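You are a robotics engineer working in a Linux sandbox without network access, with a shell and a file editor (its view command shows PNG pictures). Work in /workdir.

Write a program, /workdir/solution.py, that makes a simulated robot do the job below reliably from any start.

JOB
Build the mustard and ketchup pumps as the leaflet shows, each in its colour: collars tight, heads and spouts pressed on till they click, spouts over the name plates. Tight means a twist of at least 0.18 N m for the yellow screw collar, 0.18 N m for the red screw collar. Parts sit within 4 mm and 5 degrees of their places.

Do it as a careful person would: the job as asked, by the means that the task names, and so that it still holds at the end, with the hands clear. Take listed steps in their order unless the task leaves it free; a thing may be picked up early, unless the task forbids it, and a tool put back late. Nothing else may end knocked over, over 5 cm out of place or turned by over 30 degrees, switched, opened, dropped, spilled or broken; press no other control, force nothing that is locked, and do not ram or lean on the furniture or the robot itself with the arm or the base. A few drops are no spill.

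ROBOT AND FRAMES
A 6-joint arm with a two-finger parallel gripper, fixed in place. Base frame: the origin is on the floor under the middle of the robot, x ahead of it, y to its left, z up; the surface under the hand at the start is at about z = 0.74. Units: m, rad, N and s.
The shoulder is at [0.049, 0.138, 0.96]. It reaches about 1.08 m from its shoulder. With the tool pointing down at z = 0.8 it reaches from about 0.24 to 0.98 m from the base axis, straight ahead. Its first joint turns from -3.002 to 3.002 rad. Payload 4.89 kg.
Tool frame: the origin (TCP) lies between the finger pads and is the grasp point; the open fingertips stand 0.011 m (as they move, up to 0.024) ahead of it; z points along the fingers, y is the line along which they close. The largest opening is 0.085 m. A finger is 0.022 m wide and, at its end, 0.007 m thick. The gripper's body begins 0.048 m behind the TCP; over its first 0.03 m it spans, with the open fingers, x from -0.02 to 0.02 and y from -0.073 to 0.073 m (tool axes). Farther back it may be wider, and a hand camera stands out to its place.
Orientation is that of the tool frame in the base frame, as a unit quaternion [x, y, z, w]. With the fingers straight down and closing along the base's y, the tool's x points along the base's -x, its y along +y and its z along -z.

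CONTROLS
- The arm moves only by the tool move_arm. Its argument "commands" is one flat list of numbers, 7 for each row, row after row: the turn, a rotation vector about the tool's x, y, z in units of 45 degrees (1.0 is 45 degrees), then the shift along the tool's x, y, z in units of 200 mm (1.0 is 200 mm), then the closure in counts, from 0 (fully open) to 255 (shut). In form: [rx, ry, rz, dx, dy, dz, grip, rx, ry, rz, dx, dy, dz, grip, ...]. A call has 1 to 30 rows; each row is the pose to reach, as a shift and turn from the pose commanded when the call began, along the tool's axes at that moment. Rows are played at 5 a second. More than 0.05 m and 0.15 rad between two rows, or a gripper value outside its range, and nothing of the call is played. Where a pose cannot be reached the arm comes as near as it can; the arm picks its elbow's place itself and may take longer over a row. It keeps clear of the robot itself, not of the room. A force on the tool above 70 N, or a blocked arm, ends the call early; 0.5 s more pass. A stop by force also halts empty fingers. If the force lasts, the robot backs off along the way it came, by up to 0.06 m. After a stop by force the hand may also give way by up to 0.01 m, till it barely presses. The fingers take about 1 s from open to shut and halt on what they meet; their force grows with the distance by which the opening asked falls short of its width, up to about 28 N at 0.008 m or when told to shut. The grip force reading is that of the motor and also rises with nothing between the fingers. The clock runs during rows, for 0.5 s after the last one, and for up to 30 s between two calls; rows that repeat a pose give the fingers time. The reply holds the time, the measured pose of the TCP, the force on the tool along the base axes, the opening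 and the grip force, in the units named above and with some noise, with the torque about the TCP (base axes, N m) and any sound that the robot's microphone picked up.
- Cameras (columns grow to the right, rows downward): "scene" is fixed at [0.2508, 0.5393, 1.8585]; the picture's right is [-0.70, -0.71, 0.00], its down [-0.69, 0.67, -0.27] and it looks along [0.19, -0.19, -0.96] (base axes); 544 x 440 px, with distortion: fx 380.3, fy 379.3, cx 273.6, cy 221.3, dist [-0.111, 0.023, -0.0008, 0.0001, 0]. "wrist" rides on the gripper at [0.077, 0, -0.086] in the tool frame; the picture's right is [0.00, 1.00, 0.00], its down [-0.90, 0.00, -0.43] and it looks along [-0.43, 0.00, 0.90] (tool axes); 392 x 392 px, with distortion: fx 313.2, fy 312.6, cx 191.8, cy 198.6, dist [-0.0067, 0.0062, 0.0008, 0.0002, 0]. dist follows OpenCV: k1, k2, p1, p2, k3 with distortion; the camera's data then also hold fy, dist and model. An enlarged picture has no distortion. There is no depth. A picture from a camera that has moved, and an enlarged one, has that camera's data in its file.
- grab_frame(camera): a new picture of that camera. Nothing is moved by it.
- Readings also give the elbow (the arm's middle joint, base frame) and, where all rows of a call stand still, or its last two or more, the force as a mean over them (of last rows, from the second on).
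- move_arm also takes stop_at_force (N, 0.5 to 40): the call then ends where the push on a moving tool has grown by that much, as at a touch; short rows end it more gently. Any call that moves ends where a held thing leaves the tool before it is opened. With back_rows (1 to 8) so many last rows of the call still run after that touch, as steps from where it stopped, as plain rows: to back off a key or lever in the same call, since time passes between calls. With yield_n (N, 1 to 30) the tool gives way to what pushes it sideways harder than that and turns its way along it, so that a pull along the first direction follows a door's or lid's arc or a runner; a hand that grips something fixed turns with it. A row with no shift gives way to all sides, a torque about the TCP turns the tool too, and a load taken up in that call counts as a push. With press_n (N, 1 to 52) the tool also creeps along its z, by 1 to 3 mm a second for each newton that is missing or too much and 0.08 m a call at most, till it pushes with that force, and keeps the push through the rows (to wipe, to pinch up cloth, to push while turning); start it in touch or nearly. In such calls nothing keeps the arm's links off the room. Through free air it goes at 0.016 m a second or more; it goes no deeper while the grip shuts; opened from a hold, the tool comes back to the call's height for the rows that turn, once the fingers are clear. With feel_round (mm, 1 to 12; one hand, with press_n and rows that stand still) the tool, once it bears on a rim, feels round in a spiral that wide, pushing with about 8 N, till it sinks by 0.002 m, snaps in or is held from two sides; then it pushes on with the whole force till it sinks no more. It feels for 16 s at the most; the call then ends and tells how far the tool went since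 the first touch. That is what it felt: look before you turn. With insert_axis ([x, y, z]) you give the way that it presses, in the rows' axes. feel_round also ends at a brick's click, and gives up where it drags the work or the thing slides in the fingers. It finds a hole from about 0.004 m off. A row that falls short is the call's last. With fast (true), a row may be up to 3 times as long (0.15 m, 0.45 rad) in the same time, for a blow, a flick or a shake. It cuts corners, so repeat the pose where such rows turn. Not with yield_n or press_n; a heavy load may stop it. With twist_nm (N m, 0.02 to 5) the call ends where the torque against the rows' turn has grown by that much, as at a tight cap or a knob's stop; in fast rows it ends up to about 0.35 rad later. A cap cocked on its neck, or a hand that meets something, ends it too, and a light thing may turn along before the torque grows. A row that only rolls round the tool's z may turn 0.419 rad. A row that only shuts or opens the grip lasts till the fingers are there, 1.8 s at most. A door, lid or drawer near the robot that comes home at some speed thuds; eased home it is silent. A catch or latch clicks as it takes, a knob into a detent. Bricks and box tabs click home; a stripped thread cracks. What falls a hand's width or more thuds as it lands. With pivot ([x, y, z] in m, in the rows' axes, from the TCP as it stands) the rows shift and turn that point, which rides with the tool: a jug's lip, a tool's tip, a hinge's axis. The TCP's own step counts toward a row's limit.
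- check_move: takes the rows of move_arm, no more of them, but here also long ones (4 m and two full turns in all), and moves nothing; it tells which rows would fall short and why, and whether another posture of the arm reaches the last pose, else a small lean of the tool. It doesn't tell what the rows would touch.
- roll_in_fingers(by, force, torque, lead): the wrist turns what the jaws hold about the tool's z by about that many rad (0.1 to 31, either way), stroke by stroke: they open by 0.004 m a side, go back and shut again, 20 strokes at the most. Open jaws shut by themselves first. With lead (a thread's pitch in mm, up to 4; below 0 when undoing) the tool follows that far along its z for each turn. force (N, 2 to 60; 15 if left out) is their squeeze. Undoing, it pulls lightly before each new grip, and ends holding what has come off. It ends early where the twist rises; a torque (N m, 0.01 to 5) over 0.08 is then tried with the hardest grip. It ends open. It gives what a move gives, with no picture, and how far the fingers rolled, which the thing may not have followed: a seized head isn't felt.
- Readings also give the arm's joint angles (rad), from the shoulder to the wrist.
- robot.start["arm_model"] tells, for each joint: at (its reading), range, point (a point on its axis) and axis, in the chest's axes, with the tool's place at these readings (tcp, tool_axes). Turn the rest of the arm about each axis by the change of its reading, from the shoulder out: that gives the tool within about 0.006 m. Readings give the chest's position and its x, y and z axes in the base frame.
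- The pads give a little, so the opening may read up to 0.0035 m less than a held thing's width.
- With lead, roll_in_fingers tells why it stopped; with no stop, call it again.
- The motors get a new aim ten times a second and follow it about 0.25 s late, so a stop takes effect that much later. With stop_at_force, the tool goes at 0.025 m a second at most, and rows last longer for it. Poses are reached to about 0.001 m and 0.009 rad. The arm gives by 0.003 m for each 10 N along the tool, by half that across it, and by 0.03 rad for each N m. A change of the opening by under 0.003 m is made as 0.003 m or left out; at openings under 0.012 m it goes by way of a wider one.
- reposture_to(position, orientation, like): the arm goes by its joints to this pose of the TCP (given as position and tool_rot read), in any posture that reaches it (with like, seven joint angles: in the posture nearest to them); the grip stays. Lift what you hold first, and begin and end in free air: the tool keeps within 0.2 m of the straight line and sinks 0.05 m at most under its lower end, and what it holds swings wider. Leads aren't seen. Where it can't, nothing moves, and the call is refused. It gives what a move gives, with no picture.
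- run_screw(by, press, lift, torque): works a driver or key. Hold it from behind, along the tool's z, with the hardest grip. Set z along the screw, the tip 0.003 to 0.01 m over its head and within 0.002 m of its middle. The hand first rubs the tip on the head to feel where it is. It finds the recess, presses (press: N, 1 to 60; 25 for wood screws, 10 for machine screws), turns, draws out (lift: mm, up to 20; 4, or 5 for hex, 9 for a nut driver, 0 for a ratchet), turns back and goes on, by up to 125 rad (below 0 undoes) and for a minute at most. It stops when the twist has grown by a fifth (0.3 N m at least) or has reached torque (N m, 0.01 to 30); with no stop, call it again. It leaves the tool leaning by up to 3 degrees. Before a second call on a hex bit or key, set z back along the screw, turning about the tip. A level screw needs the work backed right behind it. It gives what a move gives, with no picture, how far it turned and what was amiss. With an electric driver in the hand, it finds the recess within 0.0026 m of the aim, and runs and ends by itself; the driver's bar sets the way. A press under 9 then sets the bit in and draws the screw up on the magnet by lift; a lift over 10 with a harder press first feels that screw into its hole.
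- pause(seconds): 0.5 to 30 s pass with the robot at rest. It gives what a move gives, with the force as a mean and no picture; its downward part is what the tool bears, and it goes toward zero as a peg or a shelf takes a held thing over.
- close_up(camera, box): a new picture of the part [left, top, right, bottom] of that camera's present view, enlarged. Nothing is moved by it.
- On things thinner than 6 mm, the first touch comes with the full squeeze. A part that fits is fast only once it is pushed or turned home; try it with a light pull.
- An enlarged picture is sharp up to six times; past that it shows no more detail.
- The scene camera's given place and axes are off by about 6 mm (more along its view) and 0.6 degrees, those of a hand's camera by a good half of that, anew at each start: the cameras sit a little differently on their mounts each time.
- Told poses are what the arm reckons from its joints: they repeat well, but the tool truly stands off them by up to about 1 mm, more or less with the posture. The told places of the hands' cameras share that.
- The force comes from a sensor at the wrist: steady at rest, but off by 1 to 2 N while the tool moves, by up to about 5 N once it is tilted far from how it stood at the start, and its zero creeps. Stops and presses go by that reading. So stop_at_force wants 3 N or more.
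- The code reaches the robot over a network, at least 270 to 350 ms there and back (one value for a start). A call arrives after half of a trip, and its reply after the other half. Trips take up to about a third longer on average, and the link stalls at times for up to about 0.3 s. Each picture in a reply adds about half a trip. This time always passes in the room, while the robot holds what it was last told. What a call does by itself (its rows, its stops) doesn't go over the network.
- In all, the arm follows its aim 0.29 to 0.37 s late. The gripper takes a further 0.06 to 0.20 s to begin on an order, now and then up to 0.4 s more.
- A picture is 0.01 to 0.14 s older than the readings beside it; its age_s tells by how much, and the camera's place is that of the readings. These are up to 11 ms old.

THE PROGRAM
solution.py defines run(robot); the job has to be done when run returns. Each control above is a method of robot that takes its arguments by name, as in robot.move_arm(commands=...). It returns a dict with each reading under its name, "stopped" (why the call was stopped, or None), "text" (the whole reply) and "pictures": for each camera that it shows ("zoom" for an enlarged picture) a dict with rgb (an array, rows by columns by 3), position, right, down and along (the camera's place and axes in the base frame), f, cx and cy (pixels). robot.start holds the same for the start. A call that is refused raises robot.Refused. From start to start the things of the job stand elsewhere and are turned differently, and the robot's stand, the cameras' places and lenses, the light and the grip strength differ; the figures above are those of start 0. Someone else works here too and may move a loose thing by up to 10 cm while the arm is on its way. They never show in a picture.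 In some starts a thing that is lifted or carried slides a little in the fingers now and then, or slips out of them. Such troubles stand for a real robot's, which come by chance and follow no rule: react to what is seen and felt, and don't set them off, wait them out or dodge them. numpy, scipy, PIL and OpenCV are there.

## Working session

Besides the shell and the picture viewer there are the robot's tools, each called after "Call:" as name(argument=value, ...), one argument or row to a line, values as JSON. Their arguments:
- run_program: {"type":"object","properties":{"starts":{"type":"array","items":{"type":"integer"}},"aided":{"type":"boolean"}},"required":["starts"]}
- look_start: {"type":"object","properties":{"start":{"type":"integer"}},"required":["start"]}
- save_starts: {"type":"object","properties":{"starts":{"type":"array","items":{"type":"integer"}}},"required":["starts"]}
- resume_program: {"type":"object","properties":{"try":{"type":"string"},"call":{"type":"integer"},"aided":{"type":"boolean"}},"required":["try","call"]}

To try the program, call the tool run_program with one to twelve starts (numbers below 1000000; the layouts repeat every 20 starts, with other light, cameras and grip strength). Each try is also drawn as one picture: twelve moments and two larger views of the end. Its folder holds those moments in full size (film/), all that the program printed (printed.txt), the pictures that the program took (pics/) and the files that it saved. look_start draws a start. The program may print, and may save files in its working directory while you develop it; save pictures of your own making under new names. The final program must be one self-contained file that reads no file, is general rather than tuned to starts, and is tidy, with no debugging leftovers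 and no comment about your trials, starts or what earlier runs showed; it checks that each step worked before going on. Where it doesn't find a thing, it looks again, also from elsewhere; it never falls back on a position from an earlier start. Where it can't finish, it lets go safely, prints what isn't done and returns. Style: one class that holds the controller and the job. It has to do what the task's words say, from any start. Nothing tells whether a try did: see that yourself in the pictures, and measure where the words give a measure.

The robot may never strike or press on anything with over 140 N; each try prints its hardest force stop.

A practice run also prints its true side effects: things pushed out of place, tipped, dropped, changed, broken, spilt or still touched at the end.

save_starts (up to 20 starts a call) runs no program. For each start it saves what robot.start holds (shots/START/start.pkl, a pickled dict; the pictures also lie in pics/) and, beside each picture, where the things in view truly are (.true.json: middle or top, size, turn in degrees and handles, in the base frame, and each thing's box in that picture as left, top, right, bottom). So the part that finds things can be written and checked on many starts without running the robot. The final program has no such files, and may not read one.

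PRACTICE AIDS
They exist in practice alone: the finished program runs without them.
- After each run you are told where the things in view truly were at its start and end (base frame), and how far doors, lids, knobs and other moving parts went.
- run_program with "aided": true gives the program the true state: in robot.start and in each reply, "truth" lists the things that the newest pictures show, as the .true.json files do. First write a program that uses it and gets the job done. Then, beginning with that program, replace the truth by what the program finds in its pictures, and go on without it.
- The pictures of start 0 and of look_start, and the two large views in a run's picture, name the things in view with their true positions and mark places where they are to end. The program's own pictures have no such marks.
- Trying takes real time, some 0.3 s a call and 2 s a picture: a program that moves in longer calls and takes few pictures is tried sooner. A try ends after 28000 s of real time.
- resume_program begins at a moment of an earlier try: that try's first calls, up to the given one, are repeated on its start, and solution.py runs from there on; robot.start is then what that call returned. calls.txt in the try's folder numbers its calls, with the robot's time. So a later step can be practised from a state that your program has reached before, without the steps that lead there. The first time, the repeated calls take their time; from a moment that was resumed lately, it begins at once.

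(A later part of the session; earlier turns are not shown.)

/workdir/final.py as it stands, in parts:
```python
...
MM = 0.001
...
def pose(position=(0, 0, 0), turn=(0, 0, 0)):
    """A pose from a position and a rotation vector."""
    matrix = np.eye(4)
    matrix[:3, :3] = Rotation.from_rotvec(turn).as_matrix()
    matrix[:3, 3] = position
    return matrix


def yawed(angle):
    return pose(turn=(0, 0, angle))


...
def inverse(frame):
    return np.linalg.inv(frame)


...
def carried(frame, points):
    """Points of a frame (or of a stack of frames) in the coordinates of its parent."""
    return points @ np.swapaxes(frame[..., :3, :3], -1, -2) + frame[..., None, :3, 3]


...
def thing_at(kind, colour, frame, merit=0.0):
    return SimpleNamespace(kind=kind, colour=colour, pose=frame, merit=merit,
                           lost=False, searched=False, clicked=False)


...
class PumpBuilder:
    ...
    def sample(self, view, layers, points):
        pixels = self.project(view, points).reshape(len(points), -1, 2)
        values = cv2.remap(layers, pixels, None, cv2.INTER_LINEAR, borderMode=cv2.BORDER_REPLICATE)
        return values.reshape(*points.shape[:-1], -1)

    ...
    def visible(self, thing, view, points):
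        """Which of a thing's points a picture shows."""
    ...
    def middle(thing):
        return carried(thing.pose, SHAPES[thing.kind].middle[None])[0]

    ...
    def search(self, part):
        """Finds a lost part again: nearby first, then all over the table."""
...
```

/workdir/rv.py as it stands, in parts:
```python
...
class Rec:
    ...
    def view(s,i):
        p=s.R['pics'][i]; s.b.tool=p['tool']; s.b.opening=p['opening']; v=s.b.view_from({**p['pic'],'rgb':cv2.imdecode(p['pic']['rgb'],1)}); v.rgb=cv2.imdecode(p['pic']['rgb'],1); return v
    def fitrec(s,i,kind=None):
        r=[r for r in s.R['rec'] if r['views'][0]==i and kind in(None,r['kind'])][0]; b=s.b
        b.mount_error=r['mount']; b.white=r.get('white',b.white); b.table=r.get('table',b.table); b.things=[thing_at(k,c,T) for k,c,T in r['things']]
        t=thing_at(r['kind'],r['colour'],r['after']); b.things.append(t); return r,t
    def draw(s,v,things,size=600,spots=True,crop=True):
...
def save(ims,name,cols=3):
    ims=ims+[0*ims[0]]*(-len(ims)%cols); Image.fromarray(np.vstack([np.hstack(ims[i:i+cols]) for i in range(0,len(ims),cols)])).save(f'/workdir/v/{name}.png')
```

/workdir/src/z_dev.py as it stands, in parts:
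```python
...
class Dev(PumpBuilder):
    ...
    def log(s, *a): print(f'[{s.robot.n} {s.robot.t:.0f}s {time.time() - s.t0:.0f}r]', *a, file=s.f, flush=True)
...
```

View /workdir/v/a.png

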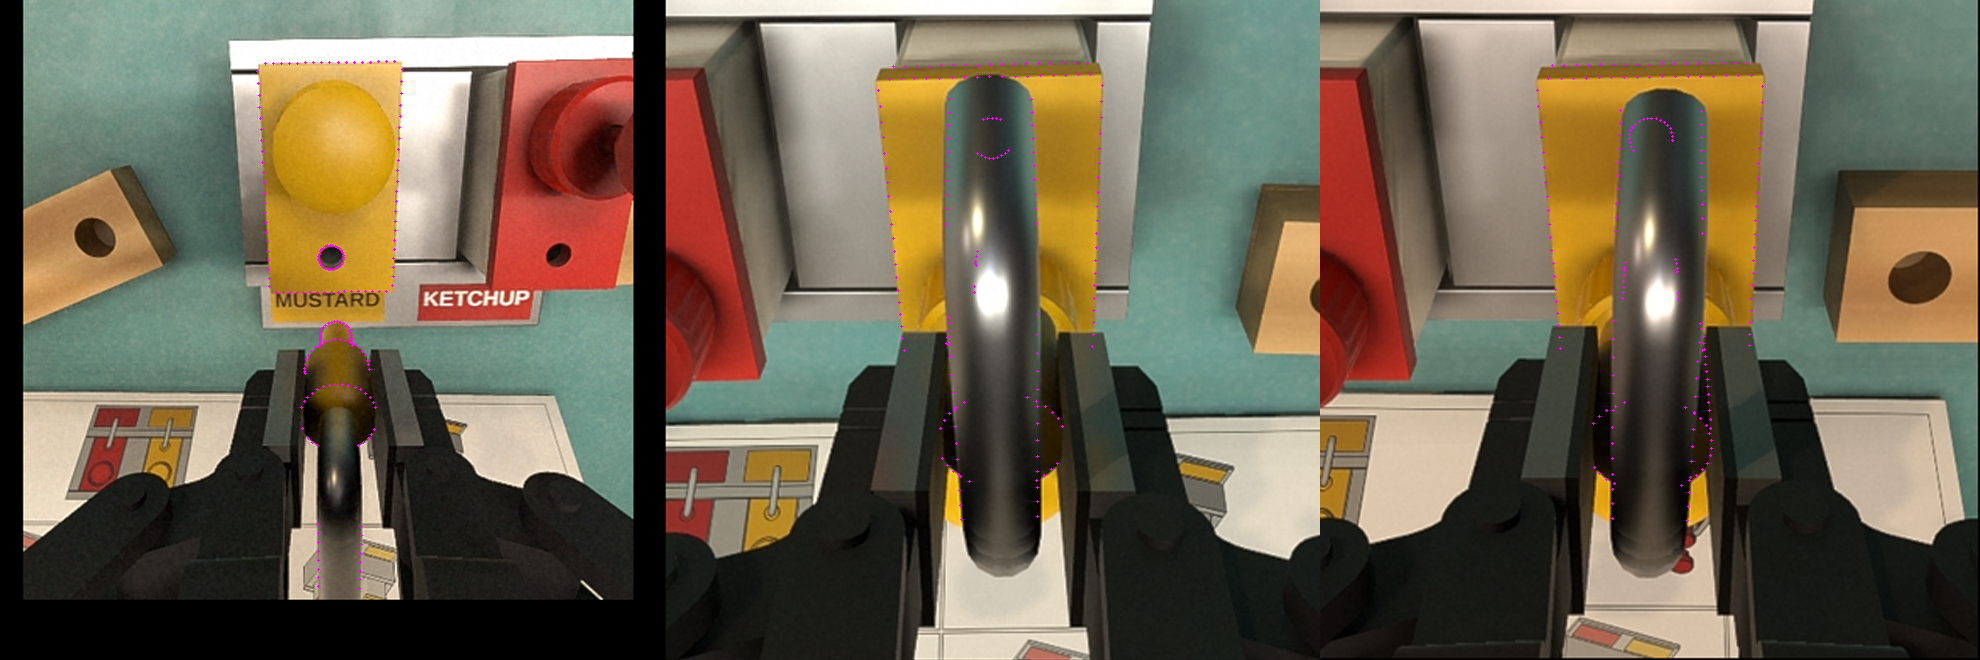

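```bash
cd /workdir && python3 - <<'E'
import glob,re,collections
first=collections.defaultdict(list)
for f in sorted(glob.glob('runs/02[2-8]_start*/log.txt')):
    g=collections.OrderedDict()
    for l in open(f):
        m=re.search(r'fit (\w+) v(\d+) m=([\d.]+) paint=([\d.]+) hand d \[([^\]]*)\] \[([^\]]*)\](.*)',l)
        if m: g.setdefault(m[2],[]).append(m)
    for v,ms in g.items():
        first[ms[0][1]].append(float(ms[0][3]))
        d=[float(x) for x in (ms[0][5]+' '+ms[0][6]).split()]
        if (len(ms)>1 or max(map(abs,d))>2.5) and not ('024' in f and ms[0][1]=='spout'): print(f[5:-8],ms[0][1],v,' | '.join(f"{m[3]} {[round(float(x),1) for x in (m[5]+' '+m[6]).split()]}".replace(',','') for m in ms))
import numpy as np
for k,v in first.items(): print(k,len(v),np.percentile(v,[0,5,25,50,75]).round(2))
E
```

```text
022_start2 plate 69 0.00 [-0.0 -0.0 -0.0 -0.0 -0.0 -0.0] | 0.00 [-0.0 -0.0 -0.0 -0.0 -0.0 -0.0] | 0.00 [-0.0 -0.0 -0.0 -0.0 -0.0 -0.0]
023_start2 plate 49 0.43 [-1.0 0.5 -0.7 0.1 -1.6 0.3] | 0.55 [3.1 0.1 -5.1 -0.1 10.9 0.1]
023_start6 plate 57 0.51 [0.5 0.0 0.8 0.1 0.2 -0.1] | 0.55 [-1.9 0.0 4.0 0.1 0.4 -0.2]
024_start20 plate 36 0.65 [1.7 0.5 4.9 0.0 0.2 0.1]
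024_start21 plate 45 0.66 [0.5 -0.1 4.8 0.0 1.3 0.0]
026_start28 plate 31 0.67 [1.8 -0.2 3.1 0.0 0.3 0.3]
026_start4 plate 28 0.67 [-2.7 0.8 -0.0 -0.7 0.4 -0.2]
026_start7 head 77 0.49 [-0.2 0.1 0.2 0.0 0.6 -0.2] | 0.87 [-5.4 0.2 6.9 0.1 0.0 -0.2]
027_start10 plate 34 0.75 [-3.0 -0.3 -0.2 0.0 0.4 0.4]
027_start10 plunger 78 0.35 [1.5 -0.2 0.8 0.1 0.7 -0.6] | 0.28 [9.4 -0.5 8.2 -0.4 -16.0 0.5] | 0.66 [7.7 -0.4 14.1 0.3 -0.1 -0.2]
027_start10 spout 190 0.44 [-1.1 1.0 -0.2 -0.4 -1.2 1.5] | 0.59 [-1.8 1.6 1.1 -0.2 -1.3 0.4]
027_start11 plunger 111 0.51 [0.6 0.3 -0.2 -0.0 -0.3 -0.2] | 0.63 [1.3 0.3 -4.0 -0.0 -3.6 -0.1]
028_start44 spout 74 0.51 [0.1 0.2 -0.4 -0.2 0.4 -1.2] | 0.59 [2.1 0.6 -1.8 -0.4 5.3 -1.7]
028_start46 well 24 0.59 [0.4 -0.6 3.1 -0.1 2.5 -0.4]
028_start47 spout 78 0.41 [0.3 -1.0 0.5 0.1 -0.1 0.5] | 0.42 [0.7 -0.2 -2.9 -1.1 1.1 0.5] | 0.44 [8.8 -0.3 -7.0 -1.7 4.5 0.9]
028_start49 spout 74 0.50 [-0.3 -0.4 -0.3 -0.0 0.3 1.3] | 0.58 [1.1 -0.6 -1.4 -0.1 4.1 1.7]
028_start49 spout 101 0.43 [0.4 -0.5 -0.2 0.1 0.9 0.9] | 0.50 [2.0 -0.9 0.1 0.2 7.7 1.3] | 0.37 [12.2 -0.9 -1.6 1.3 -2.6 0.6]
028_start49 spout 105 0.51 [0.1 -0.0 -0.3 0.5 0.5 0.3] | 0.59 [3.1 0.0 -1.0 0.7 -0.7 0.3]
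collar 47 [0.65 0.66 0.68 0.71 0.74]
head 27 [0.49 0.67 0.74 0.78 0.84]
plate 61 [0.   0.55 0.64 0.67 0.72]
well 50 [0.59 0.63 0.68 0.72 0.75]
barrel 47 [0.55 0.63 0.68 0.73 0.79]
plunger 31 [0.35 0.52 0.56 0.63 0.65]
spout 84 [0.38 0.44 0.58 0.62 0.65]
```

```bash
cd /workdir && awk '/STEP well red/,0' runs/028_start45/log.txt | sed 's/stopped: stopped in row/row/; s/: the force on the tool changed by as much//' | cut -c1-230 | head -32; echo; awk '/STEP spout/,0' runs/028_start49/log.txt | grep -E "NOTE|TROUBLE|hold cost|insert True|STEP|set_down|out of reach" | cut -c1-150
```

```text
[91 202s 393r] STEP well red
[91 202s 395r]  hold cost 0.97 centre [ 0.  0. 85.] tilt 0 roll -1.61 at [0.675, 0.217, 0.834]
[98 214s 406r]   fit well v26 m=0.74 paint=0.88  d [ 0.11  0.74 -0.09] [-0.04 -0.   -0.21]  
[101 220s 410r]   fit well v27 m=0.81 paint=0.87  d [-0.1   0.35  0.06] [0.04 0.01 0.07]  
[104 225s 415r]    reply move_arm row 1: the held thing left the tool; the commande heard: None F [0.2, -0.5, -0.2] p [0.6754, 0.2179, 0.8816] w 0.0 
[104 225s 415r] TROUBLE RuntimeError: the well was lost: it slipped out of the fingers
[105 227s 416r] STEP well red
[115 244s 472r]  weigh 25 well v28 208.65/0.60 at [674, 218, 788] inc 2; 155.10/0.57 at [675, 218, 792] inc 179; 153.79/0.54 at [525, 284, 839] inc 103; 151.67/0.55 at [677, 217, 787] inc 89 
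[124 288s 511r]  weigh 6 well v31 193.80/0.65 at [674, 218, 788] inc 1; 129.43/0.47 at [675, 217, 791] inc 91; 123.05/0.49 at [675, 218, 792] inc 180 
[124 288s 512r]   fit well v31 m=0.53 paint=0.87  d [ 1.1   0.24 -0.  ] [ 0.   -0.   -0.02]  
[124 288s 512r] NOTE search_at well [0.68 0.22 0.84] True 0.41/0.00 at [676, 218, 788] inc 0 
[124 288s 514r]  hold cost 0.93 centre [ 0.  0. 85.] tilt 0 roll -1.60 at [0.676, 0.218, 0.834]
[130 306s 528r]   fit well v34 m=0.72 paint=0.84  d [ 0.12 -0.11 -0.15] [-0.06 -0.01 -0.17]  
[133 311s 532r]   fit well v35 m=0.78 paint=0.82  d [-0.06  0.36 -0.06] [-0.01 -0.    0.06]  
[135 316s 537r]    reply move_arm row 2: the held thing left the tool; the commande heard: None F [-0.1, -1.2, -0.1] p [0.6756, 0.2182, 0.8789] w 0.0432 
[135 316s 537r] TROUBLE RuntimeError: the well was lost: it slipped out of the fingers
[136 318s 538r] STEP well red
[146 335s 605r]  weigh 25 well v36 242.36/0.68 at [745, 237, 767] inc 90; 110.88/0.44 at [544, 274, 848] inc 90; 103.48/0.41 at [764, 238, 767] inc 90; 91.33/0.42 at [523, 289, 831] inc 97 
[155 379s 639r]  weigh 6 well v39 139.23/0.49 at [745, 237, 768] inc 91; 93.37/0.43 at [752, 237, 788] inc 114; 43.86/0.30 at [737, 237, 788] inc 111; 17.31/0.25 at [752, 238, 798] inc 124 
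[155 379s 639r]   fit well v39 m=0.41 paint=0.90  d [-0.19  0.02 -0.  ] [-0.    0.    0.08]  
[155 379s 639r] NOTE search_at well [0.68 0.22 0.83] True 0.41/0.00 at [744, 237, 768] inc 90 
[155 379s 641r] NOTE shift well
[155 379s 642r]  hold cost 10.67 centre [ 0.   46.75 93.  ] tilt 40 roll -1.11 at [0.693, 0.288, 0.78]
[161 397s 652r]   fit well v42 m=0.65 paint=0.93  d [-0.22  1.47  0.01] [-0.45 -0.54  0.3 ]  
[164 402s 658r]   fit well v43 m=0.30 paint=0.89  d [-1.35 -1.49  0.  ] [ 0.32 -0.39  2.88]  
[164 402s 658r] TROUBLE RuntimeError: the well is not where it was expected
[165 404s 660r] STEP well red
[175 422s 730r]  weigh 25 well v44 304.02/0.80 at [745, 223, 768] inc 90; 250.12/0.79 at [745, 222, 768] inc 90; 122.81/0.38 at [808, 365, 821] inc 90; 81.95/0.43 at [751, 223, 783] inc 108 
[184 466s 769r]  weigh 6 well v47 203.46/0.53 at [744, 224, 769] inc 90; 148.93/0.51 at [745, 223, 769] inc 88; 99.28/0.43 at [752, 224, 789] inc 114; 54.85/0.31 at [743, 239, 769] inc 91 
[184 466s 770r]   fit well v47 m=0.46 paint=0.94  d [ 0.18 -1.01  0.  ] [-0.   -0.    0.05]  
[184 466s 770r] NOTE search_at well [0.74 0.24 0.77] True 0.41/0.00 at [745, 223, 768] inc 90 
[184 466s 771r] NOTE shift well

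[370 834s 1265r] STEP spout yellow
[370 834s 1267r]  hold cost 1.78 centre [ 0.  0. 41.] tilt 6 roll 0.40 at [0.848, 0.458, 0.807]
[465 973s 1453r] TROUBLE RuntimeError: the spout did not go in
[465 973s 1453r]  set_down [0.85 0.46 0.75]
[471 985s 1466r] STEP spout yellow
[471 985s 1467r]  hold cost 1.73 centre [ 0.  0. 41.] tilt 6 roll 0.39 at [0.848, 0.458, 0.832]
[478 994s 1474r] TROUBLE RuntimeError: the spout is not where it was expected
[479 996s 1475r] STEP spout yellow
[502 1061s 1589r] NOTE search_at spout [0.83 0.46 0.81] True 126.22/0.69 at [723, 393, 746] inc 90 
[502 1061s 1591r]  hold cost 3.78 centre [ 0.  0. 35.] tilt 31 roll -0.75 at [0.746, 0.399, 0.772]
[523 1106s 1640r]  insert True [0 0] dz 0.9 w 18.0
[527 1110s 1646r] STEP spout yellow
[527 1110s 1652r]  hold cost 8.41 centre [ 0.  0. 35.] tilt 56 roll -0.16 at [0.734, 0.185, 0.881]
[549 1152s 1707r]  insert True [0 0] dz -2.6 w 17.7
[553 1157s 1714r] STEP spout red
[553 1157s 1718r]  hold cost 1.77 centre [ 0.  0. 41.] tilt 6 roll -0.64 at [0.819, -0.254, 0.806]
[647 1301s 1904r] TROUBLE RuntimeError: the spout did not go in
[647 1301s 1904r]  set_down [ 0.82 -0.25  0.75]
[653 1314s 1918r] STEP spout red
[653 1314s 1922r]  hold cost 1.74 centre [ 0.  0. 41.] tilt 6 roll -0.64 at [0.818, -0.253, 0.832]
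[660 1325s 1933r] TROUBLE RuntimeError: the spout is not where it was expected
[661 1328s 1934r] STEP spout red
[680 1388s 2053r] NOTE search_at spout [ 0.8  -0.26  0.81] True 149.36/0.77 at [734, -324, 746] inc 90 
[680 1388s 2055r]  hold cost 6.32 centre [ 0.  0. 35.] tilt 45 roll -0.01 at [0.708, -0.329, 0.768]
[700 1430s 2119r]  insert True [0 0] dz -0.4 w 18.0
[704 1434s 2126r] STEP spout red
[704 1434s 2134r] NOTE shift spout
[704 1434s 2139r]  hold cost 5.69 centre [ 0.  0. 35.] tilt 40 roll 0.80 at [0.743, 0.097, 0.886]
[718 1471s 2188r]  set_down [ 0.54 -0.08  0.76]
[724 1487s 2214r] STEP spout red
[743 1547s 2342r] NOTE search_at spout [ 0.58 -0.1   0.75] True 149.36/0.77 at [579, -102, 746] inc 90 
[743 1547s 2345r]  hold cost 4.91 centre [ 0.  0. 35.] tilt 40 roll -0.36 at [0.593, -0.081, 0.769]
[762 1587s 2404r]  insert True [0 0] dz 0.5 w 18.0
[766 1591s 2412r] STEP spout red
[766 1591s 2420r] NOTE shift spout
[766 1591s 2424r]  hold cost 4.96 centre [ 0.  0. 41.] tilt 40 roll 0.48 at [0.747, 0.09, 0.885]
[779 1622s 2465r]  set_down [ 0.55 -0.07  0.77]
[785 1636s 2482r] STEP spout red
[804 1697s 2600r] NOTE search_at spout [ 0.58 -0.1   0.76] True 149.36/0.77 at [575, -106, 746] inc 90 
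[804 1697s 2602r]  hold cost 4.90 centre [ 0.  0. 35.] tilt 40 roll -0.23 at [0.593, -0.089, 0.769]
[823 1736s 2660r]  insert True [0 0] dz 0.4 w 18.0
[827 1741s 2670r] STEP spout red
[827 1741s 2678r] NOTE shift spout
[827 1741s 2682r]  hold cost 4.83 centre [ 0.  0. 41.] tilt 40 roll 0.47 at [0.745, 0.09, 0.885]
[840 1772s 2721r]  set_down [ 0.55 -0.07  0.77]
[846 1787s 2745r] STEP spout red
[865 1848s 2867r] NOTE search_at spout [ 0.58 -0.1   0.75] True 149.36/0.77 at [577, -104, 746] inc 90 
[865 1848s 2869r]  hold cost 4.90 centre [ 0.  0. 35.] tilt 40 roll -0.19 at [0.596, -0.088, 0.769]
[884 1888s 2921r]  insert True [0 0] dz 0.4 w 18.0
[888 1892s 2928r] STEP spout red
[888 1892s 2937r] NOTE shift spout
[888 1892s 2941r]  hold cost 4.81 centre [ 0.  0. 41.] tilt 40 roll 0.20 at [0.744, 0.088, 0.885]
[901 1923s 2967r]  set_down [0.46 0.09 0.76]
[905 1934s 2987r] TROUBLE RuntimeError: the spout was lost: it slipped out of the fingers
```

```bash
cd /workdir && cat > t23.py <<'E'
from rv import *
import re
ims=[]
R=Rec('028_start45')
for i in (42,43):
    r,t=R.fitrec(i,'well'); t.pose=r['before']; v=R.view(i); ims.append(R.draw(v,[t],520,spots=False,crop=False))
r,t=R.fitrec(47,'well')
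for i in (44,47,48,49): ims.append(R.draw(R.view(i),[t],520,spots=False,crop=False))
save(ims,'a')
E
python3 t23.py
```

```text
(no output)
```

View /workdir/v/a.png

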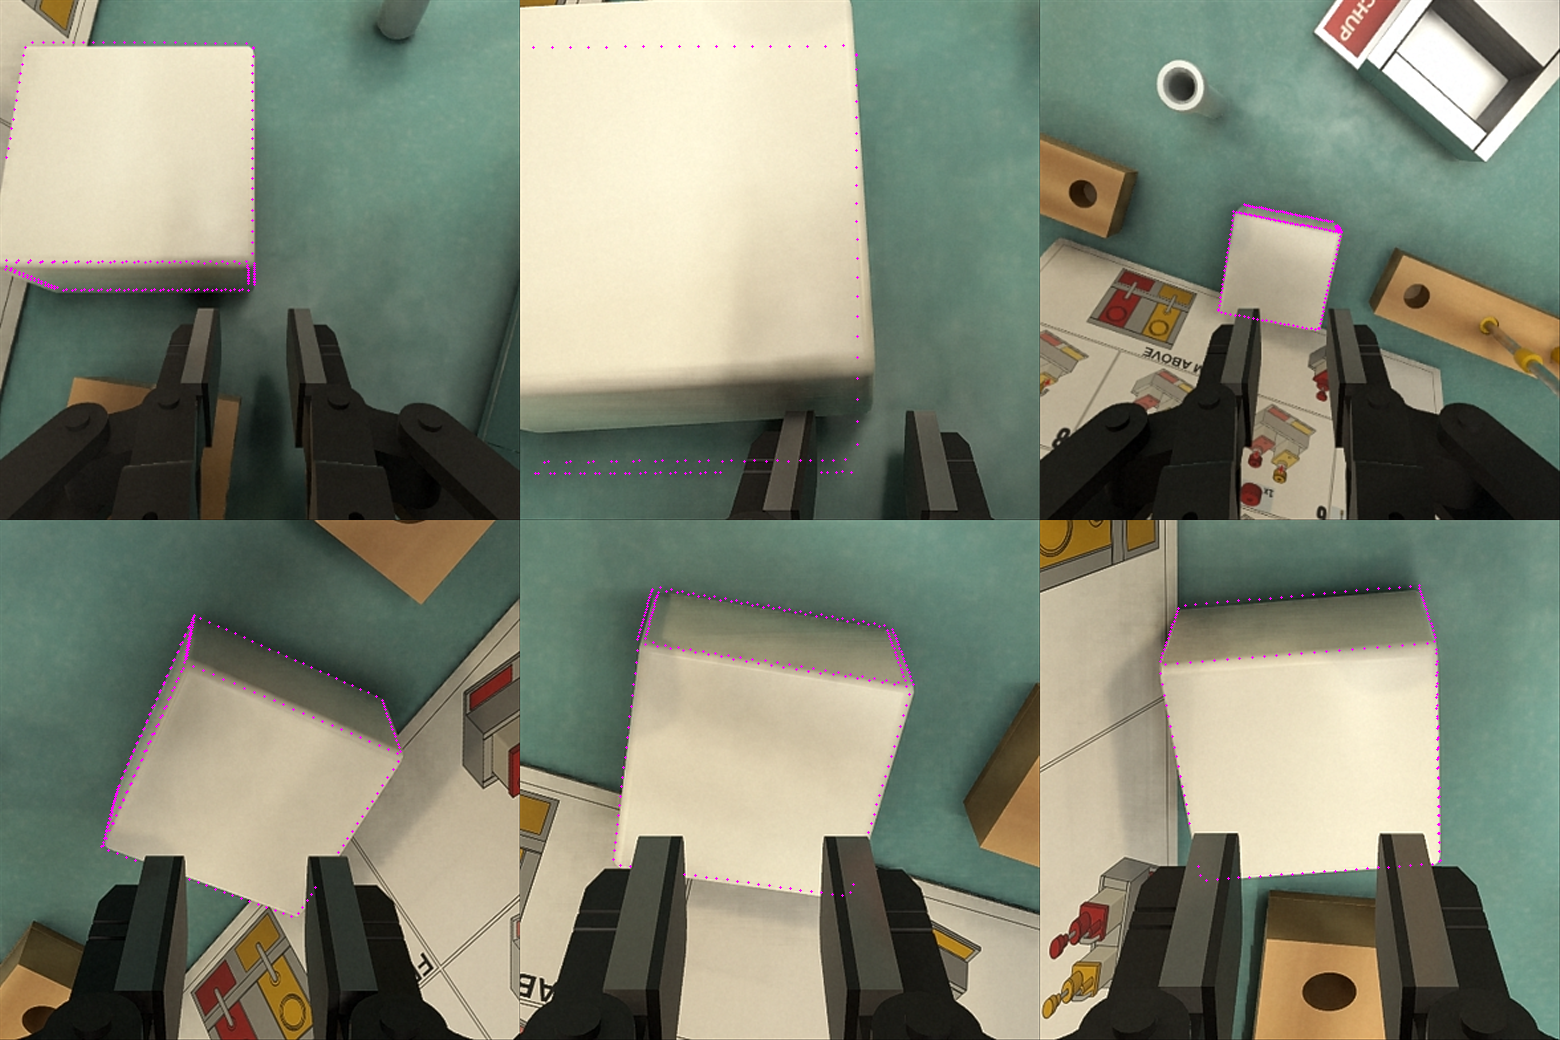

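```bash
cd /workdir && grep -E "weigh|search_at|TROUBLE" runs/024_start28/log.txt | cut -c1-200 | head -8; grep -E "weigh.*well|search_at well" runs/022_start*/log.txt runs/023_start*/log.txt | cut -c1-200 | head; cat > t23.py <<'E'
from rv import *
import re
R=Rec('024_start28'); r=[r for r in R.R['rec'] if 'search' in r][0]; print(r['views'])
save([cv2.resize(R.view(i).rgb,(500,500)) for i in r['views'][:6]],'a')
E
python3 t23.py
```

```text
[67 148s 268r]  weigh 2 plunger v18 207.22/0.62 at [848, 475, 821] inc 0 
[67 148s 269r]  weigh 1 plunger v18 203.26/0.61 at [826, -83, 821] inc 0 
[67 148s 271r]  weigh 8 spout v18 98.15/0.66 at [818, 554, 787] inc 1; 80.25/0.55 at [866, 555, 787] inc 2; 11.98/0.29 at [829, 392, 787] inc 1; 9.94/0.27 at [790, -6, 787] inc 0 
[67 148s 272r]  weigh 6 spout v18 127.76/0.73 at [810, -166, 787] inc 1; 91.42/0.60 at [858, -159, 787] inc 1 
[78 173s 299r] TROUBLE RuntimeError: the well was lost: it slipped out of the fingers
[89 190s 362r]  weigh 26 well v24 203.34/0.82 at [500, 356, 768] inc 90; 192.69/0.66 at [499, 356, 768] inc 91; 92.39/0.40 at [485, 356, 794] inc 93; 77.75/0.39 at [499, 349, 786] inc 114 
[98 234s 395r]  weigh 6 well v27 188.37/0.51 at [501, 356, 767] inc 90; 173.32/0.52 at [500, 357, 767] inc 90; 15.14/0.24 at [484, 354, 790] inc 98; 3.83/0.21 at [513, 355, 791] inc 177 
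[98 234s 395r] NOTE search_at well [0.57 0.34 0.74] True 0.38/0.00 at [501, 356, 767] inc 90 
runs/023_start3/log.txt:[91 197s 302r]  weigh 17 well v24 0.64/0.64 at [584, 366, 787] inc 1; 0.64/0.64 at [583, 366, 787] inc 1; 0.63/0.63 at [583, 364, 787] inc 2; 0.62/0.62 at [584, 368, 787] inc 4
runs/023_start3/log.txt:[100 240s 344r]  weigh 6 well v27 0.65/0.65 at [583, 365, 788] inc 0; 0.65/0.65 at [583, 365, 788] inc 1; 0.65/0.65 at [583, 365, 788] inc 0; 0.65/0.65 at [583, 365, 788] inc 0
runs/023_start3/log.txt:[100 240s 344r] NOTE search_at well [0.6  0.43 0.74] True 0.39/0.00 at [584, 365, 788] inc 0 truth_err [-0.32  1.46  0.5 ] yaw -0.2 tilt 0.0/0
runs/023_start3/log.txt:[147 329s 452r]  weigh 16 well v36 0.67/0.67 at [457, 27, 790] inc 94; 0.65/0.65 at [455, 28, 787] inc 0; 0.65/0.65 at [455, 28, 787] inc 1; 0.64/0.64 at [455, 29, 787] inc 1 t
runs/023_start3/log.txt:[156 373s 489r]  weigh 6 well v39 0.71/0.71 at [455, 28, 788] inc 1; 0.71/0.71 at [456, 28, 788] inc 1; 0.71/0.71 at [456, 28, 788] inc 1; 0.71/0.71 at [456, 29, 788] inc 1 tru
runs/023_start3/log.txt:[156 373s 490r] NOTE search_at well [0.46 0.04 0.74] True 0.36/0.00 at [456, 29, 788] inc 0 truth_err [-0.05  1.5   0.5 ] yaw -0.1 tilt 0.0/0
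runs/023_start5/log.txt:[109 227s 324r]  weigh 16 well v27 0.74/0.74 at [680, 129, 787] inc 1; 0.73/0.73 at [679, 128, 787] inc 3; 0.72/0.72 at [681, 129, 787] inc 1; 0.68/0.68 at [681, 131, 786] inc 
runs/023_start5/log.txt:[118 263s 353r]  weigh 6 well v30 0.69/0.69 at [681, 129, 788] inc 1; 0.69/0.69 at [681, 128, 788] inc 1; 0.69/0.69 at [681, 128, 788] inc 1; 0.68/0.68 at [681, 128, 788] inc 1
runs/023_start5/log.txt:[118 263s 354r] NOTE search_at well [0.67 0.22 0.74] True 0.34/0.00 at [682, 129, 788] inc 0 truth_err [-0.35  0.56  0.5 ] yaw 0.5 tilt 0.0/0
runs/023_start6/log.txt:[95 207s 302r]  weigh 17 well v24 0.66/0.66 at [456, 736, 781] inc 179; 0.65/0.65 at [456, 734, 788] inc 0; 0.65/0.65 at [457, 734, 788] inc 1; 0.65/0.65 at [456, 733, 788] inc
[24, 25, 26, 27, 28, 29]
```

View /workdir/v/a.png

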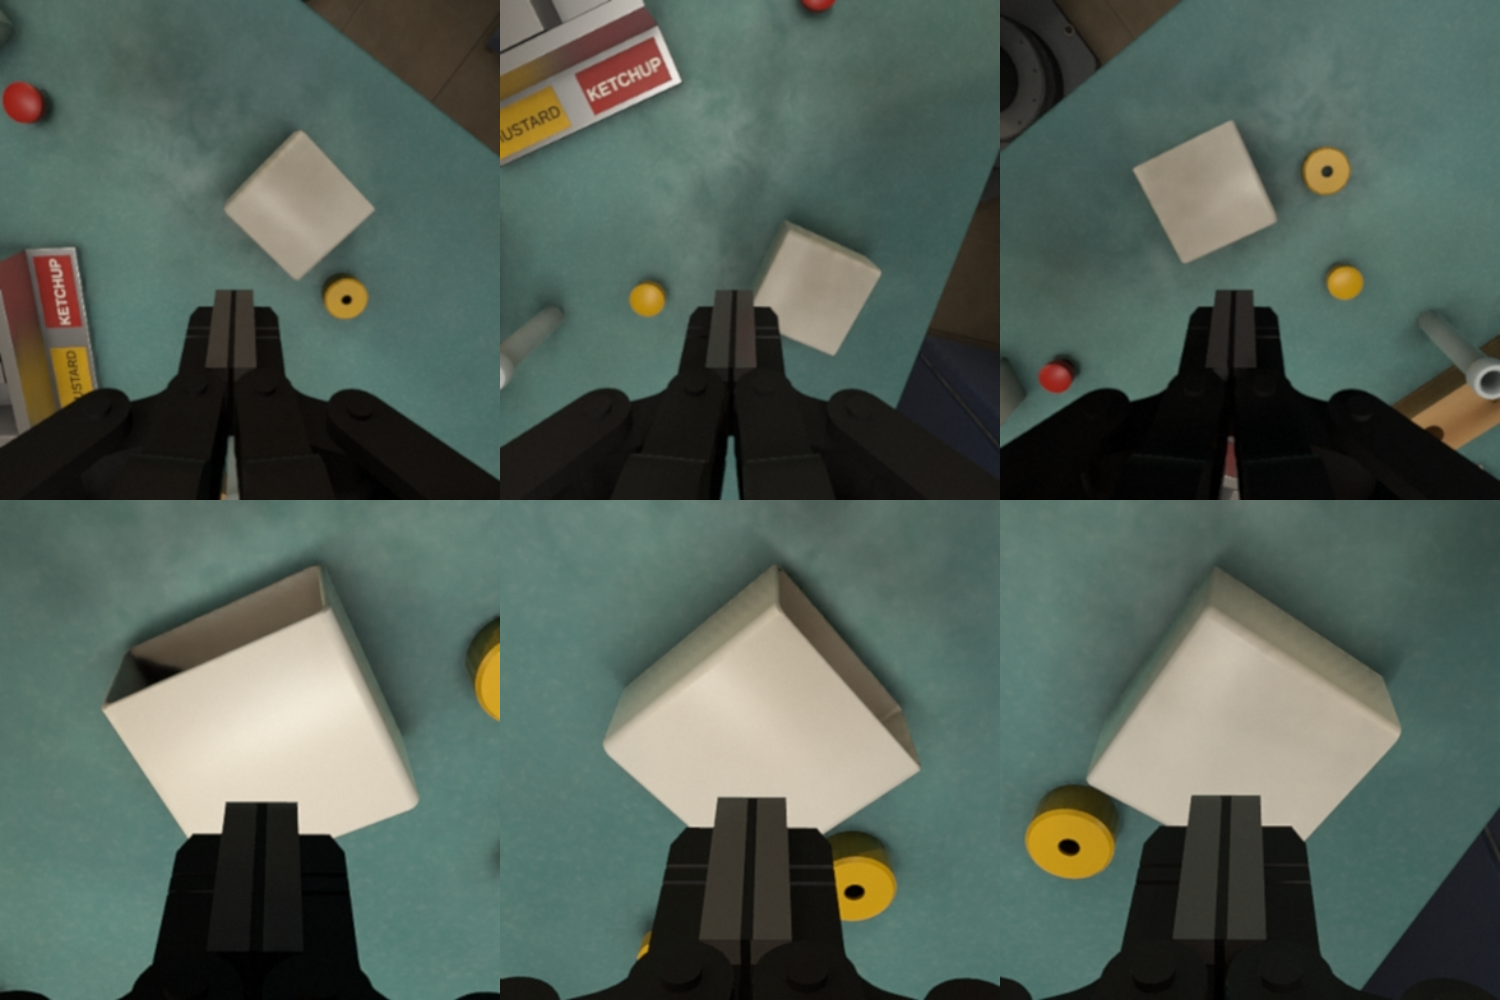

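```bash
cd /workdir && cat > t26.py <<'E'
from rv import *
for run,idx in (('024_start28',0),('028_start45',1),('028_start45',2)):
    R=Rec(run); r=[r for r in R.R['rec'] if 'search' in r][idx]; b=R.b
    b.mount_error=r['mount']; b.white=r['white']; b.things=[thing_at(k,c,T) for k,c,T in r['things']]
    views=[R.view(i) for i in r['views']]; w=thing_at('well',None,r['after']); mid=pose(b.middle(w))
    face=np.array([(x,y,95) for x in range(-18,19,6) for y in range(-36,37,8)])*MM
    top=np.array([(28*np.sign(w.pose[2,0]),y,z) for z in range(15,85,10) for y in range(-36,37,8)])*MM
    def col(w,P):
        P=carried(w.pose,P); out=[]
        for v in views:
            ok=b.visible(w,v,P)
            if ok.any(): out.append(b.sample(v,v.image,P[ok])/b.white)
        return np.vstack(out) if out else np.zeros((0,3))
    c=col(w,top); print(run,'top',len(c),np.median(c,0), np.median(c[:,0]/c[:,1]).round(3))
    for k in range(4):
        g=thing_at('well',None,mid@yawed(k*np.pi/2)@inverse(mid)@w.pose); c=col(g,face)
        print('  ',k,g.pose[:3,2],len(c),len(c) and (np.median(c,0),np.median(c[:,0]/c[:,1]).round(3)))
E
python3 t26.py
```

```text
024_start28 top 382 [165.91 159.83 150.61] 1.037
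   0 [-0.98  0.18  0.  ] 140 (array([91.92, 83.56, 70.61], dtype=float32), np.float32(1.101))
   1 [-0.18 -0.98  0.  ] 280 (array([112.66, 112.74,  99.16], dtype=float32), np.float32(0.996))
   2 [ 0.98 -0.18  0.  ] 140 (array([71.54, 84.7 , 77.16], dtype=float32), np.float32(0.839))
   3 [0.18 0.98 0.  ] 140 (array([ 99.88, 102.89,  96.81], dtype=float32), np.float32(0.97))
028_start45 top 397 [200.23 191.4  175.99] 1.045
   0 [-0.08  1.    0.  ] 140 (array([90.28, 93.04, 82.55], dtype=float32), np.float32(0.978))
   1 [-1.   -0.08  0.  ] 350 (array([120.73, 126.  , 111.06], dtype=float32), np.float32(0.955))
   2 [ 0.08 -1.    0.  ] 201 (array([123.76, 125.25, 108.75], dtype=float32), np.float32(0.988))
   3 [1.   0.08 0.  ] 0 0
028_start45 top 415 [191.37 183.88 170.16] 1.041
   0 [-0.99 -0.14  0.  ] 280 (array([131.1 , 137.64, 122.48], dtype=float32), np.float32(0.955))
   1 [ 0.14 -0.99  0.  ] 140 (array([108.63, 110.25,  96.57], dtype=float32), np.float32(0.979))
   2 [0.99 0.14 0.  ] 0 0
   3 [-0.14  0.99  0.  ] 140 (array([91.05, 96.71, 87.29], dtype=float32), np.float32(0.953))
```

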